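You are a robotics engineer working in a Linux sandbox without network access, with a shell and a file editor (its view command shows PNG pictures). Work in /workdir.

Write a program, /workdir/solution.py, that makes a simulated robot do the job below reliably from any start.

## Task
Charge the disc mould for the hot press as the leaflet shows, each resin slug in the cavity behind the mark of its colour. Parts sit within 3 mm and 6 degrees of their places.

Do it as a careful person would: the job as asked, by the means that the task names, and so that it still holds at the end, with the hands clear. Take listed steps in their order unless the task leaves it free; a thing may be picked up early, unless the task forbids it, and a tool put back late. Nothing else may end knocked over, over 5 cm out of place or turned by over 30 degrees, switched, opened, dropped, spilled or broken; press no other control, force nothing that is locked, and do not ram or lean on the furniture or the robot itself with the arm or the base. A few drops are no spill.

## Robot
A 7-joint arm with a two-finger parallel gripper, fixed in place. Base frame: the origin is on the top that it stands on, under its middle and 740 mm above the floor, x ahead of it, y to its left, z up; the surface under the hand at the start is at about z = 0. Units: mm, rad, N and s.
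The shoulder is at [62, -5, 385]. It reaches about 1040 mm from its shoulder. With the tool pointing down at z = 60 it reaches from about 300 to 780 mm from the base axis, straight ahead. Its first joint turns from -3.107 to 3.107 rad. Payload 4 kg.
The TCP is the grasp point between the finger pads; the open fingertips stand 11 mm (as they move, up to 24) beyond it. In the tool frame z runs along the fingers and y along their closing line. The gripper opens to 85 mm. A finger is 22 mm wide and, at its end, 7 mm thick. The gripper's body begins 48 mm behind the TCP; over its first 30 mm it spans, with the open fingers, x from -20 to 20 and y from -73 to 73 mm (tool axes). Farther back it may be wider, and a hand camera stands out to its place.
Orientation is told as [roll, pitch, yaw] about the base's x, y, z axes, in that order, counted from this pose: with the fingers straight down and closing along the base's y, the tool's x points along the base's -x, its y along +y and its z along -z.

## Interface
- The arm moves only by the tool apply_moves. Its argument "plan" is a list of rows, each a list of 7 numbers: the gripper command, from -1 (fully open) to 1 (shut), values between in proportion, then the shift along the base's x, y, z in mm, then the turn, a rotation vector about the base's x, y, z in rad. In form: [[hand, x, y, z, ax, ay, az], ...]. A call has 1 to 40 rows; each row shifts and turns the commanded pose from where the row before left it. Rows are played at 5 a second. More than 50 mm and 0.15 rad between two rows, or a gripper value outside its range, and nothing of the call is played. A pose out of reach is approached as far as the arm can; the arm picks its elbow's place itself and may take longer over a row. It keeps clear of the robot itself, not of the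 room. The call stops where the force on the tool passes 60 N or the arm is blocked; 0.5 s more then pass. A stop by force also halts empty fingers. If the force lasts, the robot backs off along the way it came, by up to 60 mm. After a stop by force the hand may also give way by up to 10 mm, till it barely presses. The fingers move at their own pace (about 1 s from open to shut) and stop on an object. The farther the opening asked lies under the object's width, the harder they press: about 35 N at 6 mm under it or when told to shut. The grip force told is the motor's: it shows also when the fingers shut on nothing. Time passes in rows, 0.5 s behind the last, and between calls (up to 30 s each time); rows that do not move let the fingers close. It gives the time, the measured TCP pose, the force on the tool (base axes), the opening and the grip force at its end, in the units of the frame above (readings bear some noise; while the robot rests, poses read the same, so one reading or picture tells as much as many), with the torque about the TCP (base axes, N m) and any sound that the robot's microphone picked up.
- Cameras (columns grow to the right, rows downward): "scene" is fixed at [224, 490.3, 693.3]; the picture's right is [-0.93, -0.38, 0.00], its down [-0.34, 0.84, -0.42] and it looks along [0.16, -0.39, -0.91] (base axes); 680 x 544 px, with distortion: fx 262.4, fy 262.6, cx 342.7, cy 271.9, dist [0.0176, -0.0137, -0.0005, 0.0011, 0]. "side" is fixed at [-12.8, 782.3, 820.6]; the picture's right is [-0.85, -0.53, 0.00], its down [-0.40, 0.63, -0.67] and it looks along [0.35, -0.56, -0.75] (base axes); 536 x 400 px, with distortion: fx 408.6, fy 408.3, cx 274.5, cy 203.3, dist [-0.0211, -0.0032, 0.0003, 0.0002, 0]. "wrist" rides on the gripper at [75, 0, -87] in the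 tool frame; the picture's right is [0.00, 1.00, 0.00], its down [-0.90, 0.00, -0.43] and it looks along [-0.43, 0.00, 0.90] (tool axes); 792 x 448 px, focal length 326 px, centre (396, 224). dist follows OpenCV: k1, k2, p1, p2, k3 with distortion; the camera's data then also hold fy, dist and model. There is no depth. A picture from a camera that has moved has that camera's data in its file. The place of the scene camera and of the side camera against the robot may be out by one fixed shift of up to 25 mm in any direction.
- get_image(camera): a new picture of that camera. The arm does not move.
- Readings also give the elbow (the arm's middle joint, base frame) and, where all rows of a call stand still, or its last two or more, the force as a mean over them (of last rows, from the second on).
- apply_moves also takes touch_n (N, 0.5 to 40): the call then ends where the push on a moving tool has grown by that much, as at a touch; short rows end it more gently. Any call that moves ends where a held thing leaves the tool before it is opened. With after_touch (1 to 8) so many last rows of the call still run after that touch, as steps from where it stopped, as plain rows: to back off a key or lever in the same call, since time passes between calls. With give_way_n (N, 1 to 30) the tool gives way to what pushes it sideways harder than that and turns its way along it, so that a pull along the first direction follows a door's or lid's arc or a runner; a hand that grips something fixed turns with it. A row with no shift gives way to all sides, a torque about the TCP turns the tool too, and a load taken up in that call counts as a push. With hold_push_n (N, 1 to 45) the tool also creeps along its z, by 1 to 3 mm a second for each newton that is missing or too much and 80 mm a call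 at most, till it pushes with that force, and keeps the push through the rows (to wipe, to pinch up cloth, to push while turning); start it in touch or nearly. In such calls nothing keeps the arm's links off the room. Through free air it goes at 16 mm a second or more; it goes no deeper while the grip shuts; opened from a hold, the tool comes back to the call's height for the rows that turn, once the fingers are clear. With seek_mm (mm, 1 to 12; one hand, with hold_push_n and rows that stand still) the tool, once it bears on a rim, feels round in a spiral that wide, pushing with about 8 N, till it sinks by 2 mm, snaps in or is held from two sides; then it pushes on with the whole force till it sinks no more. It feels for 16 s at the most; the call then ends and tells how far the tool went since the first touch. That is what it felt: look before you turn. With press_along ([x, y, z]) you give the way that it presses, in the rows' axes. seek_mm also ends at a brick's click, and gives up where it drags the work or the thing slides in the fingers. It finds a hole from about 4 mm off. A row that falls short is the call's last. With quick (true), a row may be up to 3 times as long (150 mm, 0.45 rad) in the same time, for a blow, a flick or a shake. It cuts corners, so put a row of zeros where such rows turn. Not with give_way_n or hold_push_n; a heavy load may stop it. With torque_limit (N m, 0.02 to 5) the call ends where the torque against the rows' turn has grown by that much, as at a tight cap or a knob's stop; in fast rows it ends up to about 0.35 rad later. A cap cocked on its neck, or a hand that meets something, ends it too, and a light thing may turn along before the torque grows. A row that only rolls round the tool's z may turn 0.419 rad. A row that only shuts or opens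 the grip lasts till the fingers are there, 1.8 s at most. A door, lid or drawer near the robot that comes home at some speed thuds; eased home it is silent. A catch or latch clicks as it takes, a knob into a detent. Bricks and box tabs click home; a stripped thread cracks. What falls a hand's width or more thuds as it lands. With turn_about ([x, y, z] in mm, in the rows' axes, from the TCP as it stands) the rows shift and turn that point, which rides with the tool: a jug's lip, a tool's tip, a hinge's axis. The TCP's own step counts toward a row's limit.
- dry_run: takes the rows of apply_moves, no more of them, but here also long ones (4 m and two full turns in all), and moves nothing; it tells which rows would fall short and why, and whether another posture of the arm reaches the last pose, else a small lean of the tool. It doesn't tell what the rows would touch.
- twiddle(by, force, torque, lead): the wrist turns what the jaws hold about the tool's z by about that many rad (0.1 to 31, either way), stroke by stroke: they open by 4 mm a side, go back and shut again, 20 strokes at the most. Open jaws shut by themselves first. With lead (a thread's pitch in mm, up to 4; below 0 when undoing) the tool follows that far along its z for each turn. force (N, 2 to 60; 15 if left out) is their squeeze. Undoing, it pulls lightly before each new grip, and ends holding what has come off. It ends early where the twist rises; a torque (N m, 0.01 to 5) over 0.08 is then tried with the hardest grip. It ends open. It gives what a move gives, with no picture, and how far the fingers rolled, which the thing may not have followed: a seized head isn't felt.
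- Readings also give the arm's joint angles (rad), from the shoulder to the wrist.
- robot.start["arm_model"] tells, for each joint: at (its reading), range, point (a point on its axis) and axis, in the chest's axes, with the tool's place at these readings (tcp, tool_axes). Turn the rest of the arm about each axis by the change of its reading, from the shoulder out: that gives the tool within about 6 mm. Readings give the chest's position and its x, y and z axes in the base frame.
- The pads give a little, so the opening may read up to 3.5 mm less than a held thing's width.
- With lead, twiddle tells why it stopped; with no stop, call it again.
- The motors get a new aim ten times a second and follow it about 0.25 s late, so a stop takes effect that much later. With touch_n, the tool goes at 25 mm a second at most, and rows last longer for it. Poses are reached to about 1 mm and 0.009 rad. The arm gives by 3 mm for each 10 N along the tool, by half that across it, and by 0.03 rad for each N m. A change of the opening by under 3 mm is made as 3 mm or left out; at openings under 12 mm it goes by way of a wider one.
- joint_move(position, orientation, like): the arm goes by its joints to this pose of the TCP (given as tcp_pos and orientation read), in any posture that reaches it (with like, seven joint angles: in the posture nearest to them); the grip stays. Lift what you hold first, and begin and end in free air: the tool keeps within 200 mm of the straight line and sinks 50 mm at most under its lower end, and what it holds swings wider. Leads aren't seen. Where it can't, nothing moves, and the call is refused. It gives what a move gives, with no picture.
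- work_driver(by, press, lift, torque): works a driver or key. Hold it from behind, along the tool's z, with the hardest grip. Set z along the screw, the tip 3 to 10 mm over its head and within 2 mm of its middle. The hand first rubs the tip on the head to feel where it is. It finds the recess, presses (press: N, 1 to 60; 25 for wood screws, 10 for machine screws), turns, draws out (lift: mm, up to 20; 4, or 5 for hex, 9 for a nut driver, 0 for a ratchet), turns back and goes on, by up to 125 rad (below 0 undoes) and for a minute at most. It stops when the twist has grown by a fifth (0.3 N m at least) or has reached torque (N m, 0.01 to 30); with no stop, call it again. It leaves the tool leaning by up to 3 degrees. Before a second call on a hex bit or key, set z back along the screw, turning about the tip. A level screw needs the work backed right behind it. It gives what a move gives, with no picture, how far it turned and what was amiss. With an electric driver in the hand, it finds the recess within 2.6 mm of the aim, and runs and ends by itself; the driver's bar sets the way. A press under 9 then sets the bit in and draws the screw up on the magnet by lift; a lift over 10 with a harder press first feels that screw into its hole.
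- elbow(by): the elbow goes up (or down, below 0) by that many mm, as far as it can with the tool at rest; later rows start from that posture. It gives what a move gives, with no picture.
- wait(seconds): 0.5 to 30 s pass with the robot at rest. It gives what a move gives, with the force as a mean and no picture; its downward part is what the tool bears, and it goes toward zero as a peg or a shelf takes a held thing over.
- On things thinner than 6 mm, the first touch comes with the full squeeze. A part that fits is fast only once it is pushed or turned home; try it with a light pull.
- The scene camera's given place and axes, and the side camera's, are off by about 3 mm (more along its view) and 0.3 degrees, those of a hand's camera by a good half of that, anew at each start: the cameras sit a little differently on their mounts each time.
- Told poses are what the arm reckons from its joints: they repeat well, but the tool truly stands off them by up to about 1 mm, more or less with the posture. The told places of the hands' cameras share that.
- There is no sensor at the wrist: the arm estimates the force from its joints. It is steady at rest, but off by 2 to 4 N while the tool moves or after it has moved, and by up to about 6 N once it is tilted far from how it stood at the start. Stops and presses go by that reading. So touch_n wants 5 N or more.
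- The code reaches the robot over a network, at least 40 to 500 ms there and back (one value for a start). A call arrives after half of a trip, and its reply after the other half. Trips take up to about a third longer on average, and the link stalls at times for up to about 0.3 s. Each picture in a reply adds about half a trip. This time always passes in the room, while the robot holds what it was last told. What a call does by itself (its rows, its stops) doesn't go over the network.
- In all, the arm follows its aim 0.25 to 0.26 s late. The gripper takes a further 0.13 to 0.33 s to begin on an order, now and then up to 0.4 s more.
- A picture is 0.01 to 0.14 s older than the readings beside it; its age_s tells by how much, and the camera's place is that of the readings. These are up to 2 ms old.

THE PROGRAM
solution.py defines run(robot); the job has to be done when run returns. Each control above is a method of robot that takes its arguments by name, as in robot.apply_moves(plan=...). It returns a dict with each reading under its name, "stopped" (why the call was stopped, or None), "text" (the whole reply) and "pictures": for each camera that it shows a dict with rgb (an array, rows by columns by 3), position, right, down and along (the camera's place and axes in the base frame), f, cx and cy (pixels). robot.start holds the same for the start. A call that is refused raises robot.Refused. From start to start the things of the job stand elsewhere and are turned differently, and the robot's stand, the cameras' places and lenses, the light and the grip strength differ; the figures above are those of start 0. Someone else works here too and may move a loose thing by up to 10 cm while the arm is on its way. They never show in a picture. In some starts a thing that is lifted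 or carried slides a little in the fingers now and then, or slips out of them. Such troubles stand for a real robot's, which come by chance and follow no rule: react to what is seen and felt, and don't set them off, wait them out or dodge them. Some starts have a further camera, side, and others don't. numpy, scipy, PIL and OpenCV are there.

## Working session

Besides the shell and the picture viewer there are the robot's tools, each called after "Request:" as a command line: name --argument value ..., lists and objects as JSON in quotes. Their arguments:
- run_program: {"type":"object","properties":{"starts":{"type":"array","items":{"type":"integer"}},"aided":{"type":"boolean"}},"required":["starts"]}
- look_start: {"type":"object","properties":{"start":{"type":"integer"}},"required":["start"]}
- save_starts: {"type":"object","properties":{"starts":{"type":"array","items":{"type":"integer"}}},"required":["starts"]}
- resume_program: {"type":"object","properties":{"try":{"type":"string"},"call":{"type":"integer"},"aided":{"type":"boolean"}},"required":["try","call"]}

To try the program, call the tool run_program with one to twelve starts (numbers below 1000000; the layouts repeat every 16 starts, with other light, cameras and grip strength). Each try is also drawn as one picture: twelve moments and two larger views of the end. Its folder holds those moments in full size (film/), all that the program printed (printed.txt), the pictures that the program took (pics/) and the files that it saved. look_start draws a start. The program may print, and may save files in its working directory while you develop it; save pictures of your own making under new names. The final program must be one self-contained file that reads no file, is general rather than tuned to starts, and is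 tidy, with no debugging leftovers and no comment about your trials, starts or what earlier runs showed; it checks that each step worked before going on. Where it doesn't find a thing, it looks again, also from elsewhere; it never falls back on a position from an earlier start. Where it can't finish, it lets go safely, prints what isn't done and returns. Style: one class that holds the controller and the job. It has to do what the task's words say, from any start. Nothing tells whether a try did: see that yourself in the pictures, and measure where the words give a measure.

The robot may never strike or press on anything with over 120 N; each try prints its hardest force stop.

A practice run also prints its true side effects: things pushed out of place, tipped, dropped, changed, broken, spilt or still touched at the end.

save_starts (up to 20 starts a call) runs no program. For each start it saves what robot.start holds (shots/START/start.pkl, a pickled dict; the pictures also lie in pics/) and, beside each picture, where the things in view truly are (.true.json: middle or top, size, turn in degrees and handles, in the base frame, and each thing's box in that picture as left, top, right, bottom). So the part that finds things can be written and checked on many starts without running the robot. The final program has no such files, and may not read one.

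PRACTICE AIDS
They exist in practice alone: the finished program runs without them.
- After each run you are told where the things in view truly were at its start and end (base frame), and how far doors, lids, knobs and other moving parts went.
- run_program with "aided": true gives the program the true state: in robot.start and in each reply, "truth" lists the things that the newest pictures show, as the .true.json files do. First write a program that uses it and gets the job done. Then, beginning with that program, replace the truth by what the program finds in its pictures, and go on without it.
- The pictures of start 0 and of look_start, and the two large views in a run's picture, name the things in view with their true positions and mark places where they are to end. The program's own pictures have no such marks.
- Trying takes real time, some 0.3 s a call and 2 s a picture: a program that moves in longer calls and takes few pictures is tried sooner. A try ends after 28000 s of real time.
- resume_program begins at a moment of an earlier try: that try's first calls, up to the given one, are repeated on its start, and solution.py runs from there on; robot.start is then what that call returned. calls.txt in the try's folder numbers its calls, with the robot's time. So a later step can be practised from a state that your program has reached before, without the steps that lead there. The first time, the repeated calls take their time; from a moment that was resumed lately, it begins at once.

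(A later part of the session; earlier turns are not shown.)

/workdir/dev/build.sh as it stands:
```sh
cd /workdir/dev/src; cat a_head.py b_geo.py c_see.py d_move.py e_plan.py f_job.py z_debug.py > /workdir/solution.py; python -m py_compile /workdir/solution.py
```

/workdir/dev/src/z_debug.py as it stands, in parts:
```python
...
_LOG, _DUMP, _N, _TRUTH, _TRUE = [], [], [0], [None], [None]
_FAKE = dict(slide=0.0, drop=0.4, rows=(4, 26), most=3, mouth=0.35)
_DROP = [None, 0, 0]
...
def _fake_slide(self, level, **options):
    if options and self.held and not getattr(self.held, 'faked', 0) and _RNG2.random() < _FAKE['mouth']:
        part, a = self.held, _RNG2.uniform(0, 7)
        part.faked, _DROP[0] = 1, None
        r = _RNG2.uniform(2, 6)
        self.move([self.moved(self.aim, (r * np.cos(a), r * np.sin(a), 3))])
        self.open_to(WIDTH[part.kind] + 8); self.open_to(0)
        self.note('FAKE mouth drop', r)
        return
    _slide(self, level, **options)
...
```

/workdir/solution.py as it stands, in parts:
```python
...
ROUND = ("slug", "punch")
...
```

```bash
cd /workdir; cat dev/src/d_move.py dev/src/e_plan.py
```

```text
    # ------------------------------------------------------------------ moving

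    def take(self, reply):
        """Takes over the readings of a reply."""
        self.reply = reply
        self.tool = self.frame(reply["tcp_pos"])
        self.tool[:3, :3] = Rotation.from_euler("xyz", reply["orientation"]).as_matrix() @ TOOL_DOWN
        if self.held:
            self.held.pose = self.tool @ self.grasp

    def rows(self, poses, step, turn):
        rows, start = [], self.aim
        for pose in poses:
            change = self.change(start, pose)
            count = int(max(norm(change[:3]) / step, norm(change[3:]) / turn)) + 1
            rows += [[self.command, *(change / count).tolist()]] * count
            start = pose
        return rows

    def move(self, poses, step=30.0, **options):
        """Goes straight from pose to pose; tells whether it got to the last one."""
        rows = self.rows(poses, step, 0.12)
        for first in range(0, len(rows), 40):
            self.take(self.robot.apply_moves(plan=rows[first:first + 40], **options))
            if self.reply["stopped"]:
                self.aim = self.tool
                self.note("stopped", self.reply["stopped"], self.reply["tcp_pos"], self.reply["ft_force"])
                return False
        miss = self.change(poses[-1], self.tool)
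        arrived = norm(miss[:3]) < 8 and norm(miss[3:]) < 0.05
        self.aim = poses[-1] if arrived else self.tool
        if not arrived: self.note("missed", miss, self.reply["joint angles"])
        return arrived

    def rise(self, height, **options):
        return self.move([self.moved(self.aim, height * UP)], 15, **options)

    def open_to(self, opening):
        self.command = float(np.clip(1 - opening / 42.5, -1, 1))
        self.take(self.robot.apply_moves(plan=[[self.command, 0, 0, 0, 0, 0, 0]] * 2))

    def settle(self):
        """Lets the arm come to rest, and draws the sum of the rows towards where it does rest."""
        self.take(self.robot.wait(seconds=0.5))
        self.aim = self.moved(self.aim, *(0.6 * self.change(self.aim, self.tool)).reshape(2, 3))

    def look(self):
        self.settle()
        return self.make_view(self.robot.get_image(camera="wrist")["pictures"]["wrist"], self.reply["grip_width"])

    def posture(self, pose):
        """A tool pose as the arm feels it: the wrist's bearing and radius, the TCP's height,
        the tool's lean (sideways, outward), and its roll away from camera-outward."""
        wrist = pose[:3, 3] - HAND_LENGTH * pose[:3, 2] - self.shoulder
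        bearing = np.arctan2(wrist[1], wrist[0])
        axes = self.frame(turn=-bearing * UP)[:3, :3] @ pose[:3, :3] @ CAMERA_OUTWARD
        lean = np.array([-axes[1, 2], axes[0, 2]])
        lean *= np.arctan2(norm(lean), axes[2, 2]) / (norm(lean) + 1e-12)
        roll = np.arctan2(axes[1, 0] - axes[0, 1], axes[0, 0] + axes[1, 1])
        return np.array([bearing, norm(wrist[:2]), pose[2, 3], *lean, roll])

    def pose_at(self, posture):
        bearing, radius, height, side, outward, roll = posture
        pose = self.frame(turn=bearing * UP) @ self.frame((radius, 0, 0), (side, outward, 0)) @ self.frame(turn=roll * UP)
        pose[:3, :3] = pose[:3, :3] @ CAMERA_OUTWARD
        pose[:2, 3] += self.shoulder[:2] + HAND_LENGTH * pose[:2, 2]
        pose[2, 3] = height
        return pose

    def joints(self, pose):
        """Roughly the joint angles that reach a pose with the elbow up; None out of reach."""
        bearing, radius = self.posture(pose)[:2]
        rise = pose[2, 3] - HAND_LENGTH * pose[2, 2] - self.shoulder[2]
        span = np.hypot(radius, rise)
        if not WRIST_RANGE[0] - 8 < span < WRIST_RANGE[1] + 8:
            return None
        shoulder = np.arctan2(radius, rise) - np.arccos((UPPER_ARM ** 2 + span ** 2 - FOREARM ** 2) / (2 * UPPER_ARM * span))
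        elbow = np.arccos((span ** 2 - UPPER_ARM ** 2 - FOREARM ** 2) / (2 * UPPER_ARM * FOREARM))
        forearm = self.frame(turn=bearing * UP) @ self.frame(turn=(0, shoulder + elbow - np.pi, 0))
        axes = forearm[:3, :3].T @ pose[:3, :3] @ CAMERA_OUTWARD
        swivel = np.arctan(axes[1, 2] / (axes[0, 2] + 1e-9))
        bend = np.arctan2(axes[0, 2] * np.cos(swivel) + axes[1, 2] * np.sin(swivel), axes[2, 2])
        twist = np.arctan2(axes[1, 0] - axes[0, 1], axes[0, 0] + axes[1, 1])
        return np.array([bearing, shoulder, 0, elbow, swivel, bend, twist - swivel])

    def strain(self, pose):
        """How awkward a pose is for the arm; infinite where it can't be held."""
        _, radius, _, side, outward, roll = self.posture(pose)
        lean = np.hypot(side, outward)
        span = np.hypot(radius, pose[2, 3] - HAND_LENGTH * pose[2, 2] - self.shoulder[2])
        if lean > 1.0 or abs(roll) > 2.95 or not WRIST_RANGE[0] < span < WRIST_RANGE[1]:
            return np.inf
        joints = self.joints(pose)
        if abs(joints[5]) > 1.9 or abs(joints[6]) > 2.95 and abs(joints[5]) > 0.25:
            return np.inf
        cramp = max(0, WRIST_RANGE[0] + 20 - span, span + 25 - WRIST_RANGE[1])
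        return 0.3 * roll ** 2 + 2 * lean + cramp / 12 + 2 * max(0, abs(joints[6]) - 2.4) * min(1, 4 * abs(joints[5]))

    def room(self, points, things):
        """The least distance from the points to the things and to the top that they stand on."""
        return self.gap(points, things, min(30, points[:, 2].min()))

    def clearance(self, pose, opening, things):
        return self.room(self.apply(pose, np.vstack(self.hand(round(opening)))), things)

    def route(self, start, end, opening, part=None, grasp=None):
        """Poses that swing the tool round the arm's axis from start to end, as low as is safe."""
        def safe(pose):
            away = [norm(self.change(stop, pose) * (1, 1, 0, 100, 100, 100)) for stop in (start, end)]
            rising = away[0] < 1 and pose[2, 3] > start[2, 3]
            need = 0.5 + min(away) / 4
            return self.joints(pose) is not None and (rising or self.clearance(pose, opening, things) > min(12, need) and (
                part is None or self.room(self.apply(pose @ grasp, part.skin), things) > min(margin, need)))

        things = self.present(part)
        margin = 28 if part and part.kind not in ROUND else 12  # a plate's ends sink far if it swings
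        first, last = self.posture(start), self.posture(end)
        for height, radius in ((0, 999), (150, 999), (200, 999), (200, 450), (270, 450), (370, 400)):
            lifted = [np.r_[ends[:2], max(ends[2], min(height, 200)), ends[3:]] for ends in (first, last)]
            inner = [np.r_[ends[0], min(ends[1], radius), max(ends[2], height), ends[3:]] for ends in lifted]
            corners, path = [first, lifted[0], inner[0], inner[1], lifted[1], last], []
            for a, b in zip(corners, corners[1:]):
                count = 2 * int(np.ceil(norm((b - a) * (max(a[1], b[1]), 1, 1, 300, 300, 220)) / 40 - 1e-6))
                path += [self.pose_at(a + (b - a) * (i + 1) / count) for i in range(count)]
            if all(map(safe, path)):
                return path[1::2] or [end]
        return None

    def feasible(self, legs):
        """Asks the robot whether it could follow these legs from where it stands."""
        stride = sum(map(len, legs)) // (36 - len(legs)) + 1
        poses = [pose for leg in legs for pose in leg[::-stride][::-1]]
        try:
            text = self.robot.dry_run(plan=self.rows(poses, 4000, 7))["text"]
        except self.robot.Refused as why:
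            self.note("dry refused", why)
            return False
        if "short" in text: self.note("dry", text[:260])
        return "short" not in text

    def swing(self, pose):
        """Goes by the joints to a pose, ending with the elbow up."""
        joints = self.joints(pose)
        if joints is None:
            return False
        try:
            self.take(self.robot.joint_move(
                position=pose[:3, 3].tolist(), like=np.clip(joints, -3, 3).tolist(),
                orientation=Rotation.from_matrix(pose[:3, :3] @ TOOL_DOWN).as_euler("xyz").tolist()))
        except self.robot.Refused as why:
            self.note("swing refused", why)
            return False
        self.aim = self.tool if self.reply["stopped"] else pose
        self.note("swing", joints, self.reply["joint angles"], self.reply["stopped"])
        return not self.reply["stopped"]

    def unwind(self):
        """Puts the elbow back up and the wrist straight where they have wandered off."""
        joints, wanted = np.array(self.reply["joint angles"]), self.joints(self.aim)
        if wanted is not None and (abs(joints[2]) > 0.45 or abs(joints[4] - wanted[4]) > 1.5):
            self.note("unwind", joints)
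            self.swing(self.aim)

    def travel(self, end):
        opening = max(self.reply["grip_width"], 42.5 * (1 - self.command))
        path = self.route(self.aim, end, opening, self.held, self.grasp)
        if path is None: self.note("no route")
        return path is not None and self.move(path, 25 if self.held else 45)

    def viewpoint(self, place, aside, distance):
        """A tool pose from which the camera sees a place from one side, or None."""
        bearing = np.arctan2(*(place - self.shoulder)[1::-1])
        for extra, lean in product((0, 50, 110), (0, 0.15, -0.15, 0.3, -0.3, 0.45, -0.45, 0.6)):
            axes = self.frame(turn=bearing * UP)[:3, :3] @ self.frame(turn=(0, lean, 0))[:3, :3] @ CAMERA_OUTWARD
            pose = self.frame(place + axes @ (0, aside, -distance - extra))
            pose[:3, :3] = axes
            if self.strain(pose) < 2.2 and self.clearance(pose, 85, self.present()) > 25:
                return pose
        return None

    def inspect(self, place, distance=130.0):
        """Close pictures of a place from two sides."""
        poses = [self.viewpoint(place, aside, distance) for aside in (-55, 55)]
        poses = sorted((pose for pose in poses if pose is not None), key=lambda pose: norm(pose[:3, 3] - self.aim[:3, 3]))
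        views, self.command = [], -1.0
        for pose in poses:
            if self.travel(pose):
                self.unwind()
                views.append(self.look())
        return views

    def survey(self, height=0.0):
        """Pictures of the whole top, taken from above everything that stands on it."""
        poses = [self.frame(np.add(place, height * UP), np.radians(heading) * UP) @ self.frame(turn=(0, np.radians(tilt), 0))
                 for place, heading, tilt in SURVEY]
        for pose in poses:
            pose[:3, :3] = pose[:3, :3] @ TOOL_DOWN
        self.command = -1.0
        if self.leaflet.pose is None:
            self.rise(max(0, 370 - self.aim[2, 3]))
            self.swing(poses[0])
            self.find_pads(self.look())
        else:
            self.travel(poses[0])
            self.unwind()
        views = []
        for pose in poses:
            self.move([pose], 45)
            views.append(self.look())
        return views

    # ------------------------------------------------------------------ choosing grips

    def seat(self, part):
        """Where a part belongs in the mould."""
        if part.kind in ROUND:
            height = SEAT[part.kind] - SEAT["block"] - self.block.top + part.top
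            return self.block.pose @ self.frame((CAVITIES[part.cavity], 0, height))
        return self.bolster.pose @ self.frame((0, 0, SEAT[part.kind] + part.top))

    def grips(self, part, final):
        """The ways to hold a part across its y axis: (cost, the tool's pose in the part's axes)."""
        def grip(anchor, tilt, depth):
            pose = self.frame(anchor, (0, tilt, 0))
            pose[:3, :3] = pose[:3, :3] @ TOOL_DOWN
            return pose @ self.frame((depth - self.fingertip(WIDTH[part.kind])) * UP)

        if part.kind in ROUND:
            for tilt in np.radians(np.arange(-24, 25, 8) if final else np.arange(-170, 181, 10)):
                cost = 4 * abs(tilt) if final else 0.5 * abs(tilt)
                if part.kind == "punch":
                    yield cost, grip((0, 0, 10), tilt, 8) if abs(tilt) < 1.8 else grip((0, 0, -7), tilt, 5)
                elif abs(tilt) < 1.6:
                    yield 1.5 * cost, grip((0, 0, 4), tilt, max(5.5 - 10 * abs(np.sin(tilt)), 1 if final else 5))
            return
        offsets, per_mm, dips = {"liner": ((15, 30, 45), 0.07, (10, 6.5, 2)), "block": ((15, 30), 0.15, (20, 13)),
                                 "plate": ((8, 18, 30), 0.12, (16, 8, 5))}[part.kind]
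        offsets += () if final else (60, 75, 88)
        for offset, tilt, (rank, dip) in product((0, *offsets, *np.negative(offsets)),
                                                 np.radians(np.arange(-40, 41, 8)), enumerate(dips)):
            depth = (dip - 11 * abs(np.sin(tilt))) / np.cos(tilt)
            if dip > 13 * abs(np.sin(tilt)):
                pose = grip((offset, 0, part.top), tilt, depth)
                x, _, z = self.apply(inv(pose), (PINS[0], 0, part.top)) - CAMERA_PLACE
                unseen = 0 if part.kind == "block" else 20 * max(0, np.arctan2(x, z) - 0.03) + 10 * max(0, -tilt - 0.3)
                yield per_mm * abs(offset) + 2 * abs(tilt) + 4 * rank + unseen, pose

    def spins(self, part, pose):
        """The poses that a part at this pose can't be told from, the first with a level y axis."""
        if part.kind not in ROUND:
            return [pose, pose @ self.frame(turn=np.pi * UP)]
        if part.kind == "slug" and pose[2, 2] < 0:
            pose = pose @ self.frame(turn=(np.pi, 0, 0))
        level = np.arctan2(pose[2, 1], pose[2, 0])
        return [pose @ self.frame(turn=(level + turn) * UP) for turn in np.radians(np.arange(0, 360, 15))]

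    @staticmethod
    def retreat(pose):
        """The steepest way up that keeps the fingers beside what lies between them."""
        way = UP - pose[2, 1] * pose[:3, 1]
        return way / norm(way)

    def cheapest(self, poses, rate):
        """The three best of these tool poses, by the arm's strain and by what `rate` adds to it."""
        rated = []
        for strain, index in sorted((self.strain(pose), index) for index, pose in enumerate(poses)):
            if strain == np.inf or len(rated) == 3 and strain > rated[-1][0]:
                break
            cost, pose = rate(poses[index])
            if cost < np.inf:
                rated = sorted(rated + [(strain + cost, pose)], key=lambda entry: entry[0])[:3]
        return rated

    def shaft(self, pose, way, openings, things, least):
        """The cost of coming straight down to a pose: infinite with less room than `least`."""
        room = self.clearance(pose, openings[0], things)
        for height in (0, 12, 28, 50, HOVER):
            higher = self.moved(pose, height * way)
            if room < least or self.strain(higher) == np.inf:
                return np.inf
            room = min(room, self.clearance(higher, openings[1], things))
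        return 0.5 * max(0, 7 - room) if room >= least else np.inf

    def rate_pick(self, part, pose):
        if abs(pose[2, 1]) > 0.55:
            return np.inf, pose
        width = WIDTH[part.kind]
        least = -0.5 if part.kind == "liner" and pose[2, 3] < 36 else 1.5
        return 4 * abs(pose[2, 1]) + self.shaft(pose, self.retreat(pose), (width, width + 16), self.present(part), least), pose

    def letting_go(self, part, pose, final):
        """How far above a pose the hand has to let go for want of room; None if that is too high."""
        others, height = self.present(part), 0.0
        most = {"liner": 38.0, "slug": 22.5}.get(part.kind, 0.0) if final else 2.0
        while height <= most:
            room = self.clearance(self.moved(pose, height * UP), WIDTH[part.kind], others)
            if room > 0.95:
                return height
            height += max(0.5, 1 - room)
        return None

    def rate_place(self, part, pose, final):
        height = self.letting_go(part, pose, final) if abs(pose[2, 1]) < 0.2 else None
        if height is None:
            return np.inf, pose
        width, low = WIDTH[part.kind], self.moved(pose, height * UP)
        loose = [thing for thing in self.present(part) if thing is not self.block or part.kind != "slug"]
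        return 0.1 * height + self.shaft(low, UP, (width, width + 9), loose, 0.9), pose

    def above(self, part, pose, final):
        """The pose high over a place from which a held part is taken down to it."""
        return self.moved(pose, (PIN_HEIGHT + 36 - SEAT[part.kind] if final and part.kind not in ROUND else HOVER) * UP)

    def plan(self, part, goals, final):
        """The easiest grip with which the arm can take a part from where it is to one of the goals."""
        order = counter()
        queue = [(cost + 1.5 * part.tries.count((final, index)), next(order), (final, index), grip, None, None)
                 for index, (cost, grip) in enumerate(self.grips(part, final))]
        heapq.heapify(queue)
        starts, ends = self.spins(part, part.pose), [spin for goal in goals for spin in self.spins(part, goal)]
        opening, asked = WIDTH[part.kind], 0
        while queue and asked < 25:
            cost, _, choice, grip, pick, place = heapq.heappop(queue)
            if pick is None:
                picks = self.cheapest([start @ grip for start in starts], lambda pose: self.rate_pick(part, pose))
                places = picks and self.cheapest([end @ grip for end in ends], lambda pose: self.rate_place(part, pose, final))
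                for (first, pick), (second, place) in product(picks, places):
                    heapq.heappush(queue, (cost + first + second, next(order), choice, grip, pick, place))
                continue
            asked += 1
            hover, lifted = self.moved(pick, HOVER * self.retreat(pick)), self.moved(pick, HOVER * UP)
            over = self.above(part, place, final)
            low = self.moved(place, self.letting_go(part, place, final) * UP)
            legs = [self.route(self.aim, hover, opening + 16), [pick], [lifted],
                    self.route(lifted, over, opening, part, inv(grip)), [low], [over]]
            if all(legs) and self.feasible(legs):
                self.note("plan", part.kind, final, cost, grip, self.posture(pick), self.posture(place))
                return Item(choice=choice, pick=pick, place=place, goal=place @ inv(grip), final=final, cost=cost)
        return None

    def rests(self, part, tilt):
        """Poses at free places near the charge board in which a round part can be put down, at a tilt."""
        board = self.bolster if self.tray.pose is None else self.tray
        others = [thing for thing in self.present(part) if thing is not self.tray]
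        ring, spots = np.array(self.circle(30, 0))[::6, :3], []
        for spot in self.apply(board.pose, list(product(range(-160, 161, 40), range(-240, 241, 40), [0]))):
            heights = self.ground(np.vstack([ring + spot, spot]), part)
            spot[2] = heights.max()
            if 390 < norm((spot - self.shoulder)[:2]) < 540 and np.ptp(heights) < 1 and spot[2] < 12:
                room = self.gap(spot[None] + 12 * UP, others, 130)
                if room > 50:
                    spots.append((0.1 * norm(spot - board.pose[:3, 3]) - room, len(spots), spot))
        lean = self.frame(turn=(0, np.radians(tilt), 0))
        height = -self.apply(lean, part.corners)[:, 2].min()
        headings = np.arange(8) * np.pi / 4 if tilt % 180 else [0]
        return [self.frame(spot + height * UP, heading * UP) @ lean
                for _, _, spot in sorted(spots)[:8:2] for heading in headings]

    def berths(self, part):
        """Level poses near a plate's own from which it could be taken to the mould, the easiest first."""
        pose, rated = part.pose, []
        level = self.frame(pose[:3, 3] * (1, 1, 0), np.arctan2(pose[1, 0], pose[0, 0]) * UP)
        for shift in ((55, 0), (-55, 0), (90, 0), (-90, 0), (0, 50), (0, -50), (0, 110), (0, -110)):
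            berth = level @ self.frame((*shift, 0))
            ground = self.ground(self.apply(berth, part.skin), part).max()
            part.pose = self.moved(berth, (ground + part.top) * UP)
            plan = self.plan(part, [self.seat(part)], True) if ground < RACK_HEIGHT + 1 else None
            rated += [(plan.cost + 0.1 * norm(shift), part.pose)] if plan else []
        part.pose = pose
        return [berth for _, berth in sorted(rated, key=lambda entry: entry[0])]

    def stroke(self, part, shift):
        """The best tool pose from which the shut fingertips, pressed on a part, can drag it by a shift; or None."""
        def rate(pose):
            return sum(self.shaft(self.moved(pose, share * shift), UP, (0, 0), others, -0.5) for share in (0, 0.5, 1)), pose

        others, tip, poses = self.present(part), self.fingertip(0), []
        # A plate runs straight when it is pulled; 0 and 40 mm from its middle the block has webs, not cavities.
        lead = 0 if part.kind in ROUND else 40 * round(0.9 * part.pose[:3, 0] @ shift / norm(shift))
        contact = self.apply(part.pose, (lead, 0, part.top))
        bearing = self.frame(turn=np.arctan2(*(contact - self.shoulder)[1::-1]) * UP)
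        for side, outward, roll in product((0, -0.35, 0.35), (0, -0.35, 0.35, 0.7), np.arange(-3, 4) * np.pi / 6):
            pose = bearing @ self.frame(turn=(side, outward, 0)) @ self.frame(turn=roll * UP)
            pose[:3, :3] = pose[:3, :3] @ CAMERA_OUTWARD
            poses.append(self.moved(pose, contact - tip * pose[:3, 2] + np.abs(pose[2, :2]) @ (11, 7.5) * UP))
        for _, pose in self.cheapest(poses, rate):
            end = self.moved(pose, shift)
            legs = [self.route(self.aim, self.moved(pose, HOVER * UP), 0), [pose], [end], [self.moved(end, HOVER * UP)]]
            if all(legs) and self.feasible(legs):
                return pose
        return None

    def ways_out(self, part):
        """The free ways to drag a part to where it can be gripped, the best first: (shift, pose it should end in)."""
        def blocked(shift):
            return np.sum(self.ground(skin + shift, part) > skin[:, 2] + 2.5)

        pose, rated = part.pose, []
        skin, heading = self.apply(pose, part.skin), np.arctan2(pose[1, 0], pose[0, 0])
        for length, turn in product((35, 70, 110, 160), np.arange(12) * np.pi / 6):
            shift = self.apply(self.frame(turn=(heading + turn) * UP), (length, 0, 0))
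            if (any(blocked(share * shift) > blocked(0) for share in np.linspace(0, 1, length // 5))
                    or self.off_seat(part, pose[:3, 3] + shift) > max(450, self.off_seat(part, pose[:3, 3]))):
                continue
            part.pose, ground = self.moved(pose, shift), self.ground(skin + shift, part)
            if np.ptp(ground) < 1:
                part.pose = self.frame(part.pose[:3, 3] * (1, 1, 0) + (ground[0] + part.top) * UP, heading * UP)
            plan = self.plan(part, [self.seat(part)], True)
            rated += [(plan.cost + 0.05 * length, shift, part.pose)] if plan else []
        part.pose = pose
        return [way[1:] for way in sorted(rated, key=lambda way: way[0])]

    def choose(self, part):
        """A plan that takes a part to its place or, failing that, to where a better grip on it can be had."""
        plan = self.plan(part, [self.seat(part)], True)
        for tilt in (0, 20, 90, 110, 180) if part.kind in ROUND else ():
            plan = plan or self.plan(part, self.rests(part, tilt), False)
        for berth in self.berths(part) if plan is None and part.kind not in ROUND else ():
            plan = plan or self.plan(part, [berth], False)
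        return plan
```

```bash
cd /workdir; cat dev/src/f_job.py
```

```text
    # ------------------------------------------------------------------ keeping track

    def find_mould(self):
        """Finds the mould and what stands about, and calibrates the camera on them."""
        flats = [(part, RACK_HEIGHT + HEIGHT[part.kind])
                 for part in (self.block, self.parts[-1], self.parts[0]) if not part.tries]
        flats += [(self.bolster, BOLSTER_HEIGHT), (self.tray, 8), (self.rack, 8)]
        for height in (0, 40, 80):
            views = self.survey(height)
            for thing, top in flats:
                if thing.pose is None:
                    self.find_flat(thing, views, [top], LEVEL)
                    self.fit([known for known, _ in flats if known.pose is not None], views, LEVEL, calibrate=True)
            if self.bolster.pose is None:
                continue
            self.marks = self.marks or self.read_marks(views)
            if self.marks:
                if self.leaflet.pose is None:
                    self.find_leaflet(views)
                self.restack()
                self.search(views, (16, 24, 32, 40))
                if self.follow_mould(self.parts[0], self.inspect(self.bolster.pose[:3, 3], 170)):
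                    return
        raise RuntimeError("the bolster and its marks were not found")

    def restack(self):
        """Lets the parts that are in the mould follow it."""
        for part in self.parts:
            if part.seated:
                part.pose = None if self.bolster.pose is None else self.seat(part)

    def follow_mould(self, part, views):
        """Brings the mould's pose up to date from what guides this part; tells whether it is still there."""
        guide = self.block if part.kind in ROUND else self.bolster
        before, offset = guide.pose, inv(guide.pose) @ self.bolster.pose
        self.fit([guide], views, LEVEL, 4)
        self.note("mould", self.change(before, guide.pose), self.evidence(guide, views), guide)
        self.bolster.pose = None if self.is_gone(guide, views) else guide.pose @ offset
        self.restack()
        return self.bolster.pose is not None

    def is_gone(self, thing, views):
        """Whether the pictures would show the thing, and don't."""
        total, count = self.evidence(thing, views)
        return count >= 25 and total[0] < 0.3 * count

    def search(self, views, heights=(16, 24, 32, 40, 50, 62, 76)):
        """Looks in these pictures for the parts whose places aren't known."""
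        if not views:
            return
        for part in self.parts:
            if part.pose is None and part.kind not in ROUND:
                self.find_flat(part, views, HEIGHT[part.kind] + np.array([0, 10, 20, 32, 48, 68, 90]), ANYHOW)
                part.sway = ANYHOW
                self.note("searched", part)
        if any(part.pose is None and part.kind in ROUND for part in self.parts):
            self.find_round(views, heights)
            self.note("searched", [part for part in self.parts if part.kind in ROUND and not part.seated])

    def refresh(self, views, place):
        """Brings the loose parts round a place up to date, and looks for those that are gone."""
        for part in self.parts:
            if part.pose is None or part.seated or norm(part.pose[:3, 3] - place) > 140 or self.evidence(part, views)[1] < 25:
                continue
            if part.kind not in ROUND:
                part.pose = self.scan(part, [part.pose], np.arange(-100, 101, 2)[:, None] * part.pose[:3, 0], views)[0]
            self.fit([part], views, part.sway, 4)
            if part.kind not in ROUND and self.match(part, views) < 0.8:
                self.fit_leaning(part, views)
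            if self.is_gone(part, views):
                self.note("GONE", part, self.evidence(part, views))
                part.pose = None
        self.search(views)

    def cavity_ring(self, part, views, depth):
        """How well the pictures show a ring at a depth in the part's cavity, as far as they see into it."""
        middle = (CAVITIES[part.cavity], 0)
        ring, total, count = np.array(self.circle(14.9, self.block.top - depth, middle[0])), 0.0, 0
        for view in views:
            sights = self.apply(inv(self.block.pose), self.camera(view)[:3, 3]) - ring[:, :3]
            at_mouth = ring[:, :2] + depth * sights[:, :2] / sights[:, 2:]
            seen = ring[norm(at_mouth - middle, axis=1) < 15.6 - 0.3 * min(depth, 10)]
            if len(seen):
                total += self.agreement(self.block.pose, seen, view, [(0, 0, 0)])[0]
                count += len(seen)
        return total / max(count, 1)

    def is_seated(self, part, views):
        """Whether the pictures show the part in its place in the mould."""
        seat = part.pose = self.seat(part)
        if part.kind == "slug":
            spots = self.apply(seat, list(product((-3, 0, 3), (-3, 0, 3), [part.top])))
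            colour = self.colour(spots, views, self.present(part, self.block, self.parts[0]))
            rim, top, floor = (self.cavity_ring(part, views, depth) for depth in (0.5, 10, HEIGHT["block"]))
            self.note("seated?", part, colour, rim, top, floor)
            # An empty cavity shows the brass of the liner, which passes for yellow.
            return (self.looks_like(part, colour) and rim > 0.75
                    and (self.plate_kind(colour) != "liner" or top > floor - 0.2))
        self.fit([part], views, (3, 3, 3, 0.02, 0.02, 0.03), 3)
        error = self.change(seat, part.pose)
        self.note("seated?", part, error, self.match(part, views), self.own_colour(part, views))
        return (self.match(part, views) > 0.45 and norm(error[:3]) < 2.8 and norm(error[3:5]) < 0.06
                and self.looks_like(part, self.own_colour(part, views)))

    def off_seat(self, part, place):
        """How far a place is from the part's own in the mould, seen from above."""
        return norm((place - self.seat(part)[:3, 3])[:2])

    def check_seat(self, part, may_tamp=True):
        """Looks whether a part that is seen nowhere else is in its place."""
        part.pose = None
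        views = self.inspect(self.seat(part)[:3, 3])
        if not self.follow_mould(part, views):
            return
        part.seated = self.is_seated(part, views)
        part.pose = self.seat(part) if part.seated else None
        if not part.seated:
            self.search(views)
            if (may_tamp and part.kind in ROUND and self.cavity_ring(part, views, 0.5) <= 0.75
                    and (part.pose is None or self.off_seat(part, part.pose[:3, 3]) < 9)):
                self.tamp(part)
                self.check_seat(part, False)

    def locate(self, part, setbacks):
        """Looks closely where the part was last seen, and everywhere if it isn't near there.
        Tells whether it has been seen well enough to be taken."""
        place, part.fell_at = part.fell_at if part.pose is None else part.pose[:3, 3], None
        if place is not None and part.pose is None and self.off_seat(part, place) < 35:
            self.check_seat(part)
            return False
        if place is not None:
            views = self.inspect(place, 130 + 25 * setbacks)
            if part.kind in ROUND and part.pose is not None:
                part.pose = None
                self.adopt(self.identify(place, views), [part])
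            self.refresh(views, place)
            self.note("located", part)
            if part.pose is not None:
                return norm((part.pose[:3, 3] - place)[:2]) < 45
        self.note("not near", part)
        self.search(self.survey(40 * setbacks))
        if part.pose is None and part.tries:
            self.check_seat(part)
        return False

    # ------------------------------------------------------------------ handling

    def holding(self):
        """Whether the part is still between the fingers."""
        part = self.held
        if part and not -8 < self.reply["grip_width"] - WIDTH[part.kind] < 4:
            self.note("LOST", part, self.reply["grip_width"])
            place, part.pose, self.held = part.pose[:3, 3], None, None
            part.fell_at = place * (1, 1, 0) + (self.ground(place)[0] + part.top) * UP
            self.open_to(WIDTH[part.kind] + 9)
            self.rise(max(0, 130 - self.aim[2, 3]))
        return self.held is not None

    def pick(self, part, plan):
        """Takes a part up, following it by sight till the fingers are nearly round it."""
        pick, way, planned, views = plan.pick, self.retreat(plan.pick), part.pose, []
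        self.command = 1 - (WIDTH[part.kind] + 16) / 42.5
        if not self.travel(self.moved(pick, HOVER * way)):
            return False
        for height in (HOVER, 36):
            self.move([self.moved(pick, height * way)], 20)
            views.append(self.look())
            self.refresh(views[-1:] if self.is_gone(part, views[-1:]) else views, planned[:3, 3])
            self.note("approach", part, part.pose is not None and self.match(part, views))
            if part.pose is not None and part.kind in ROUND:
                pick = self.moved(plan.pick, part.pose[:3, 3] - planned[:3, 3])
            elif part.pose is not None:
                pick = part.pose @ inv(planned) @ plan.pick
            if (part.pose is None or norm(self.change(plan.pick, pick) * (1, 1, 1, 60, 60, 60)) > 8
                    or self.clearance(pick, WIDTH[part.kind] + 16, self.present(part)) < -1.5):
                self.rise(HOVER - height)
                return False
        arrived = self.move([self.moved(pick, 30 * way)]) and self.move([pick], 5, touch_n=10)
        if not arrived and norm(self.tool[:3, 3] - pick[:3, 3]) > 3:
            self.move([self.moved(self.aim, HOVER * way)], 15)
            return False
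        self.open_to(0)
        self.note("gripped", self.reply["grip_width"], self.reply["grip_force"], self.change(pick, self.tool), self.reply["ft_force"])
        self.held, self.grasp = part, inv(self.tool) @ part.pose
        if self.holding():
            self.rise(HOVER)
        return self.holding()

    def measure_grasp(self, view):
        """Finds how the held part lies in the fingers, where it may have slid down or swung about the pads."""
        part, believed, axes = self.held, self.held.pose, self.tool[:3, :3]
        if part.kind in ROUND:
            swings, shifts = np.arange(-24, 25) / 20, np.arange(-1, 8.1, 0.5)[:, None] * -UP
        else:
            swings = np.arange(-24, 25) / 40
            shifts = np.array([x * believed[:3, 0] - z * UP for x in np.arange(-18, 19, 1.5) for z in range(-4, 12)])
        pads = self.tool @ self.frame((self.fingertip(WIDTH[part.kind]) - 4) * UP)
        swung = [pads @ self.frame(turn=(0, swing, 0)) @ inv(pads) @ believed for swing in swings]
        guesses = [believed] + self.scan(part, [believed], shifts, [view]) + self.scan(part, swung, shifts, [view])[:6]
        self.best_fit(part, guesses, 2, [view], IN_HAND_ROUND if part.kind in ROUND else IN_HAND, 1.5, axes)
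        self.grasp = inv(self.tool) @ part.pose
        self.note("in hand", part, (self.change(believed, part.pose).reshape(2, 3) @ axes).ravel(), self.match(part, [view]))

    def take_aim(self, with_mould):
        """Looks at the held part and, if asked, at the mould; tells whether they are still there."""
        view = self.look() if self.holding() else None
        if not self.holding():
            return False
        self.measure_grasp(view)
        return not with_mould or self.follow_mould(self.held, [view])

    def tool_for(self, goal):
        """The tool pose that puts the held part at a goal; a round part may spin as it likes."""
        if self.held.kind == "slug" and goal[:3, 2] @ self.held.pose[:3, 2] < 0:
            goal = goal @ self.frame(turn=(np.pi, 0, 0))
        if self.held.kind in ROUND:
            spin = inv(goal) @ self.held.pose
            goal = goal @ self.frame(turn=np.arctan2(spin[1, 0] - spin[0, 1], spin[0, 0] + spin[1, 1]) * UP)
        elif goal[:3, 0] @ self.held.pose[:3, 0] < 0:
            goal = goal @ self.frame(turn=np.pi * UP)
        return goal @ inv(self.grasp)

    def release(self):
        part, self.held = self.held, None
        self.open_to(WIDTH[part.kind] + 9)
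        self.move([self.moved(self.aim, 20 * UP)], 8)
        self.rise(HOVER - 20)

    def seating(self, part):
        """The tool's pose with the held part in its place, spun as little as the room allows, or None."""
        seat = self.seat(part)
        turns = np.radians(np.arange(-45, 46, 15) if part.kind in ROUND else [0])
        poses = [seat @ self.frame(turn=turn * UP) @ inv(seat) @ self.tool_for(seat) for turn in turns]
        costs = [4 * abs(turn) + self.strain(pose) + self.rate_place(part, pose, True)[0] for turn, pose in zip(turns, poses)]
        return poses[np.argmin(costs)] if min(costs) < np.inf else None

    def peeks(self, part, pose):
        """Poses beside this one from which the camera sees the held part against the bare top and the
        mould next to it; past a plate it should see the nearer pin."""
        along, across = self.bolster.pose[:3, :2].T
        if part.kind in ROUND:
            offsets = [side * across for side in (-95, -70, 80)]
        else:
            eye = self.apply(pose, CAMERA_PLACE)
            sight = eye + pose[:3, 2] * (2 * BOLSTER_HEIGHT - eye[2]) / pose[2, 2]
            shift = PINS[1] * np.sign(along @ pose[:3, 0]) - along @ (sight - self.bolster.pose[:3, 3])
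            offsets = [share * shift * along + side * across for share in (1, 0.5, 0) for side in (-70, 70)]
        return [aside for aside in (self.moved(pose, offset) for offset in offsets) if self.strain(aside) < np.inf]

    def line_up(self, part, seated, height):
        """Brings the held part to a height right over its place by sight; gives the pose that seats it, or None."""
        above, measured = self.above(part, seated, True), None
        for _ in range(6):
            if measured is None:
                for pose in self.peeks(part, above) + [above]:
                    if self.travel(pose) or not self.holding():
                        break
                if not self.take_aim(part.kind in ROUND or pose is not above):
                    return None
                measured = self.grasp
            seated = self.seating(part)
            if seated is None:
                self.note("no room")
                return None
            above = self.above(part, seated, True)
            error = self.change(self.tool, self.moved(seated, height * UP))
            self.note("align", error, self.reply["ft_force"])
            if norm(error[:2]) < 0.8 and abs(error[2]) < 1.5 and norm(error[3:]) < 0.015:
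                break
            if not (self.travel(self.moved(seated, height * UP)) and self.take_aim(part.kind in ROUND)):
                return None
            if part.kind in ROUND and norm(self.change(measured, self.grasp) * (1, 1, 1, 20, 20, 20)) > 3:
                measured = None
                self.rise(30)
        return self.seating(part)

    def slide(self, level, **options):
        """Takes the TCP straight up or down to a level, giving way to whatever guides the held part."""
        self.move([self.moved(self.aim, (level - self.aim[2, 3]) * UP)], 3, give_way_n=4, **options)
        self.aim = self.tool

    def insert(self, part, seated):
        """Lowers the held part onto the pins or into its cavity by feel, and lets go. Tells whether it did."""
        mouth = (SEAT["block"] + HEIGHT["block"] if part.kind in ROUND else PIN_HEIGHT) - SEAT[part.kind]
        for attempt, nudge in enumerate(NUDGES):
            seated = self.line_up(part, seated, mouth + 9)
            if seated is None:
                return False
            height, level = self.letting_go(part, seated, True), seated[2, 3]
            # The liner is too thin to stay level in the fingers if it rubs; once on the pins it slides home by itself.
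            enough = mouth - 15 if part.kind == "liner" else height + (1 if height else 3)
            self.move([self.moved(seated, self.bolster.pose[:3, :2] @ nudge + (mouth + 4) * UP)])
            for push in (10, 14, 18):
                before = self.tool[2, 3]
                self.slide(level + (height or -3), touch_n=push)
                if not self.holding():
                    return False
                self.note("lowered", height, self.change(seated, self.tool), self.reply["ft_force"], self.reply["torque"])
                if self.tool[2, 3] < level + enough:
                    self.release()
                    return True
                if self.tool[2, 3] > before - 2:
                    break
            self.slide(level + mouth + 9)
            self.rise(30)
            if not self.holding():
                return False
        return False

    def tamp(self, part):
        """Presses with the shut fingertips on a round part that leans in the mouth of its cavity."""
        level = max(part.top, SEAT["block"] + HEIGHT["block"] + 2 - SEAT[part.kind] - part.top)
        tips = [self.frame((level + 11 * abs(tilt)) * UP, (0, np.pi + tilt, 0)) @ self.frame(-self.fingertip(0) * UP)
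                for tilt in (0, 0.25, -0.25)]
        poses = [spin @ tip for spin in self.spins(part, self.seat(part)) for tip in tips]
        options = self.cheapest(poses, lambda pose: (self.shaft(pose, UP, (0, 0), self.present(part), 0.9), pose))
        self.open_to(0)
        if options and self.travel(self.moved(options[0][1], 50 * UP)):
            self.move([options[0][1]], 4, touch_n=20)
            self.note("tamped", self.change(options[0][1], self.tool))
            self.rise(HOVER)

    def drag_clear(self, part):
        """Drags a part that lies where no grip fits to where one does; tells whether it found a way."""
        for shift, berth in self.ways_out(part):
            pose = self.stroke(part, shift)
            if pose is None:
                continue
            self.open_to(0)
            if self.travel(self.moved(pose, HOVER * UP)) and self.move([self.moved(pose, 15 * UP)], 15):
                touched = not self.move([self.moved(pose, -9 * UP)], 4, touch_n=8)
                self.note("drag", touched, shift, self.posture(pose), self.change(pose, self.tool), self.reply["ft_force"])
                if touched:
                    self.move([self.moved(self.aim, shift)], 4, hold_push_n=12, press_along=[0, 0, -1])
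                    self.note("dragged", self.change(pose, self.tool), self.reply["ft_force"])
                    self.aim, part.pose, part.sway = self.tool, berth, ANYHOW
            self.rise(HOVER)
            return True
        return False

    def set_down(self, pose):
        """Takes the tool towards a pose, from above and by feel, and lets go when the held part stands."""
        lowest = self.apply(pose @ self.grasp, self.held.skin)[:, 2].min()
        self.travel(self.moved(pose, (HOVER - min(lowest - 10, 0)) * UP))
        if self.holding():
            self.move([self.moved(self.aim, (pose[2, 3] - 3 - self.aim[2, 3]) * UP)], 4, touch_n=7)
        if self.holding():
            self.note("set down", self.held, self.change(pose, self.tool))
            self.held.sway = ANYHOW
            self.release()

    # ------------------------------------------------------------------ the job

    def transfer(self, part, plan):
        """Carries a plan out; a part that won't go to its goal is put back."""
        part.tries.append(plan.choice)
        if not self.pick(part, plan):
            return
        self.taken_at = self.moved(self.aim, -HOVER * UP)
        if plan.final:
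            if self.insert(part, plan.place):
                self.check_seat(part)
        elif self.travel(self.above(part, plan.place, False)) and self.take_aim(False):
            self.set_down(self.tool_for(plan.goal))
        if self.holding():
            self.note("PUT BACK", part)
            self.set_down(self.taken_at)

    def install(self, part):
        """Works on a part till it is in its place, as long as there is hope for it."""
        rounds = setbacks = 0
        while not part.seated and rounds < 16 and setbacks < 3:
            if self.bolster.pose is None:
                self.find_mould()
            seen = self.locate(part, setbacks)
            plan = self.choose(part) if seen else None
            if plan:
                self.transfer(part, plan)
            acted = plan or seen and self.drag_clear(part)
            if seen and not acted: self.note("no plan", part)
            rounds, setbacks = rounds + 1, 0 if acted else setbacks + (seen or part.pose is None)

    def charge(self):
        try:
            for kind in NAME:
                for part in [part for part in self.parts if part.kind == kind] * 2:
                    self.install(part)
                if not all(part.seated for part in self.parts if part.kind == kind):
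                    raise RuntimeError(f"a {NAME[kind]} could not be put in its place")
            print("The mould is charged.")
        except (RuntimeError, self.robot.Refused) as why:
            if self.holding():
                self.set_down(self.taken_at)
            print(f"Stopped: {why}. Not in place: " + ", ".join(NAME[part.kind] for part in self.parts if not part.seated))
        self.rise(max(0, 250 - self.aim[2, 3]))


def run(robot):
    MouldCharger(robot).charge()
```

```bash
cd /workdir; cp -r dev/src dev/src_v21; python - <<'E'
import re
p='dev/src/z_debug.py'
s=open(p).read()
s=s.replace("_FAKE = dict(slide=0.0, drop=0.4, rows=(4, 26), most=3, mouth=0.35)","_FAKE = dict(slide=0.0, drop=0.0, rows=(4, 26), most=3, mouth=0.6)")
s=s.replace("if options and self.held and not getattr(self.held, 'faked', 0)","if options and self.held and self.held.kind in ROUND and not getattr(self.held, 'faked', 0)")
open(p,'w').write(s)
E
sh dev/build.sh; grep -n "_FAKE = " solution.py; cat dev/ev.sh dev/w.sh
```

```text
1443:_FAKE = dict(slide=0.0, drop=0.0, rows=(4, 26), most=3, mouth=0.6)
# usage: ev.sh RUN : events
for d in /workdir/runs/$1_start*; do echo "== $(basename $d)"; grep -v " - " $d/log.txt | grep -E "${2:-LOST [a-z]|GONE|poor|PUT|no [a-z]|not near|plan .* False|missed|refused|Trace|Error|File}" | sed 's/stopped in row/row/' | cut -c1-${3:-130} | head -${4:-14}; done
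# usage: w.sh RUN_START t0 t1 [width]
grep -v " - " /workdir/runs/$1/log.txt | awk -v a=$2 -v b=$3 '$1>=a && $1<=b' | sed 's/stopped in row/row/; s/the force on the tool changed by as much as was asked; the commanded pose now lies on the row.s line, as far along as the tool got/TOUCH/; s/; the commanded pose is now the measured one//' | cut -c1-${4:-150}
```

Request:
run_program --starts '[20,23]' --aided true

```text
start 20: the program ran to its end; ended at 4669 s after 2892 calls; force stops 0; side effects: none; picture: runs/021_start20/film.png
truly, at the start (base frame, mm): mould bolster middle [330.0, 150.0, 46.0], turned -90.0 degrees; brass liner plate middle [215.0, -122.0, 21.0], turned -93.0 degrees; cavity block middle [302.0, -126.0, 33.0], turned -93.0 degrees; pressure plate middle [389.0, -130.0, 25.0], turned -93.0 degrees; yellow resin slug middle [309.0, 397.0, 16.0], turned -90.0 degrees; mould punch middle [311.0, 573.0, 19.0], turned -155.0 degrees; black resin slug middle [316.0, 514.0, 16.0], turned 25.0 degrees; mould punch middle [381.0, 463.0, 23.0], turned -90.0 degrees; green resin slug middle [309.0, 331.0, 16.0], turned -90.0 degrees; mould punch middle [381.0, 397.0, 23.0], turned -90.0 degrees; blue resin slug middle [309.0, 463.0, 16.0], turned -90.0 degrees; mould punch middle [549.0, 570.0, 15.0], turned -73.0 degrees; disc mould leaflet middle [542.0, 111.0, 133.0], turned -89.0 degrees
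truly, at the end (base frame, mm): mould bolster middle [330.0, 150.0, 46.0], turned -90.0 degrees; brass liner plate middle [330.0, 150.0, 20.0], turned 90.0 degrees; cavity block middle [330.0, 150.0, 34.0], turned 90.0 degrees; pressure plate middle [389.0, -130.0, 25.0], turned -93.0 degrees; yellow resin slug middle [330.0, 209.0, 29.0], turned -68.0 degrees; mould punch middle [330.0, 90.0, 52.0], turned 6.0 degrees; black resin slug middle [330.0, 170.0, 29.0], turned -31.0 degrees; mould punch middle [334.0, 213.0, 57.0], turned -77.0 degrees; green resin slug middle [329.0, 130.0, 29.0], turned -112.0 degrees; mould punch middle [334.0, 166.0, 57.0], turned -90.0 degrees; blue resin slug middle [330.0, 90.0, 29.0], turned 138.0 degrees; mould punch middle [219.0, 486.0, 15.0], turned -95.0 degrees; disc mould leaflet middle [542.0, 111.0, 133.0], turned -89.0 degrees; plate board middle [302.0, -126.0, 10.0], turned -93.0 degrees; charge board middle [346.0, 423.0, 4.0], turned -90.0 degrees
Stopped: a punch could not be put in its place. Not in place: punch, punch, punch, pressure plate
clock 4668.9 calls 2892 cpu 688

start 23: the program ran to its end; ended at 2019 s after 1305 calls; force stops 0; side effects: none; picture: runs/021_start23/film.png
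truly, at the start (base frame, mm): mould bolster middle [280.0, 200.0, 46.0], turned -90.0 degrees; brass liner plate middle [188.0, -113.0, 21.0], turned -98.0 degrees; cavity block middle [275.0, -126.0, 33.0], turned -98.0 degrees; pressure plate middle [361.0, -138.0, 25.0], turned -98.0 degrees; yellow resin slug middle [259.0, 447.0, 16.0], turned -90.0 degrees; mould punch middle [361.0, 599.0, 23.0], turned -114.0 degrees; black resin slug middle [259.0, 579.0, 16.0], turned -90.0 degrees; mould punch middle [331.0, 513.0, 23.0], turned -90.0 degrees; green resin slug middle [259.0, 381.0, 16.0], turned -90.0 degrees; mould punch middle [331.0, 447.0, 23.0], turned -90.0 degrees; blue resin slug middle [259.0, 513.0, 16.0], turned -90.0 degrees; mould punch middle [289.0, 690.0, 15.0], turned 147.0 degrees; disc mould leaflet middle [496.0, 243.0, 133.0], turned -93.0 degrees
truly, at the end (base frame, mm): mould bolster middle [280.0, 200.0, 46.0], turned -90.0 degrees; brass liner plate middle [280.0, 200.0, 20.0], turned 90.0 degrees; cavity block middle [280.0, 201.0, 34.0], turned 90.0 degrees; pressure plate middle [361.0, -138.0, 25.0], turned -98.0 degrees; yellow resin slug middle [280.0, 261.0, 29.0], turned -71.0 degrees; mould punch middle [280.0, 181.0, 52.0], turned -115.0 degrees; black resin slug middle [279.0, 220.0, 29.0], turned -134.0 degrees; mould punch middle [280.0, 221.0, 52.0], turned -69.0 degrees; green resin slug middle [281.0, 180.0, 29.0], turned -108.0 degrees; mould punch middle [280.0, 260.0, 52.0], turned -68.0 degrees; blue resin slug middle [280.0, 140.0, 29.0], turned -83.0 degrees; mould punch middle [277.0, 141.0, 56.0], turned 32.0 degrees; disc mould leaflet middle [496.0, 243.0, 133.0], turned -93.0 degrees; plate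 board middle [275.0, -126.0, 10.0], turned -98.0 degrees
Stopped: a punch could not be put in its place. Not in place: punch, pressure plate
clock 2018.8 calls 1305 cpu 346
```

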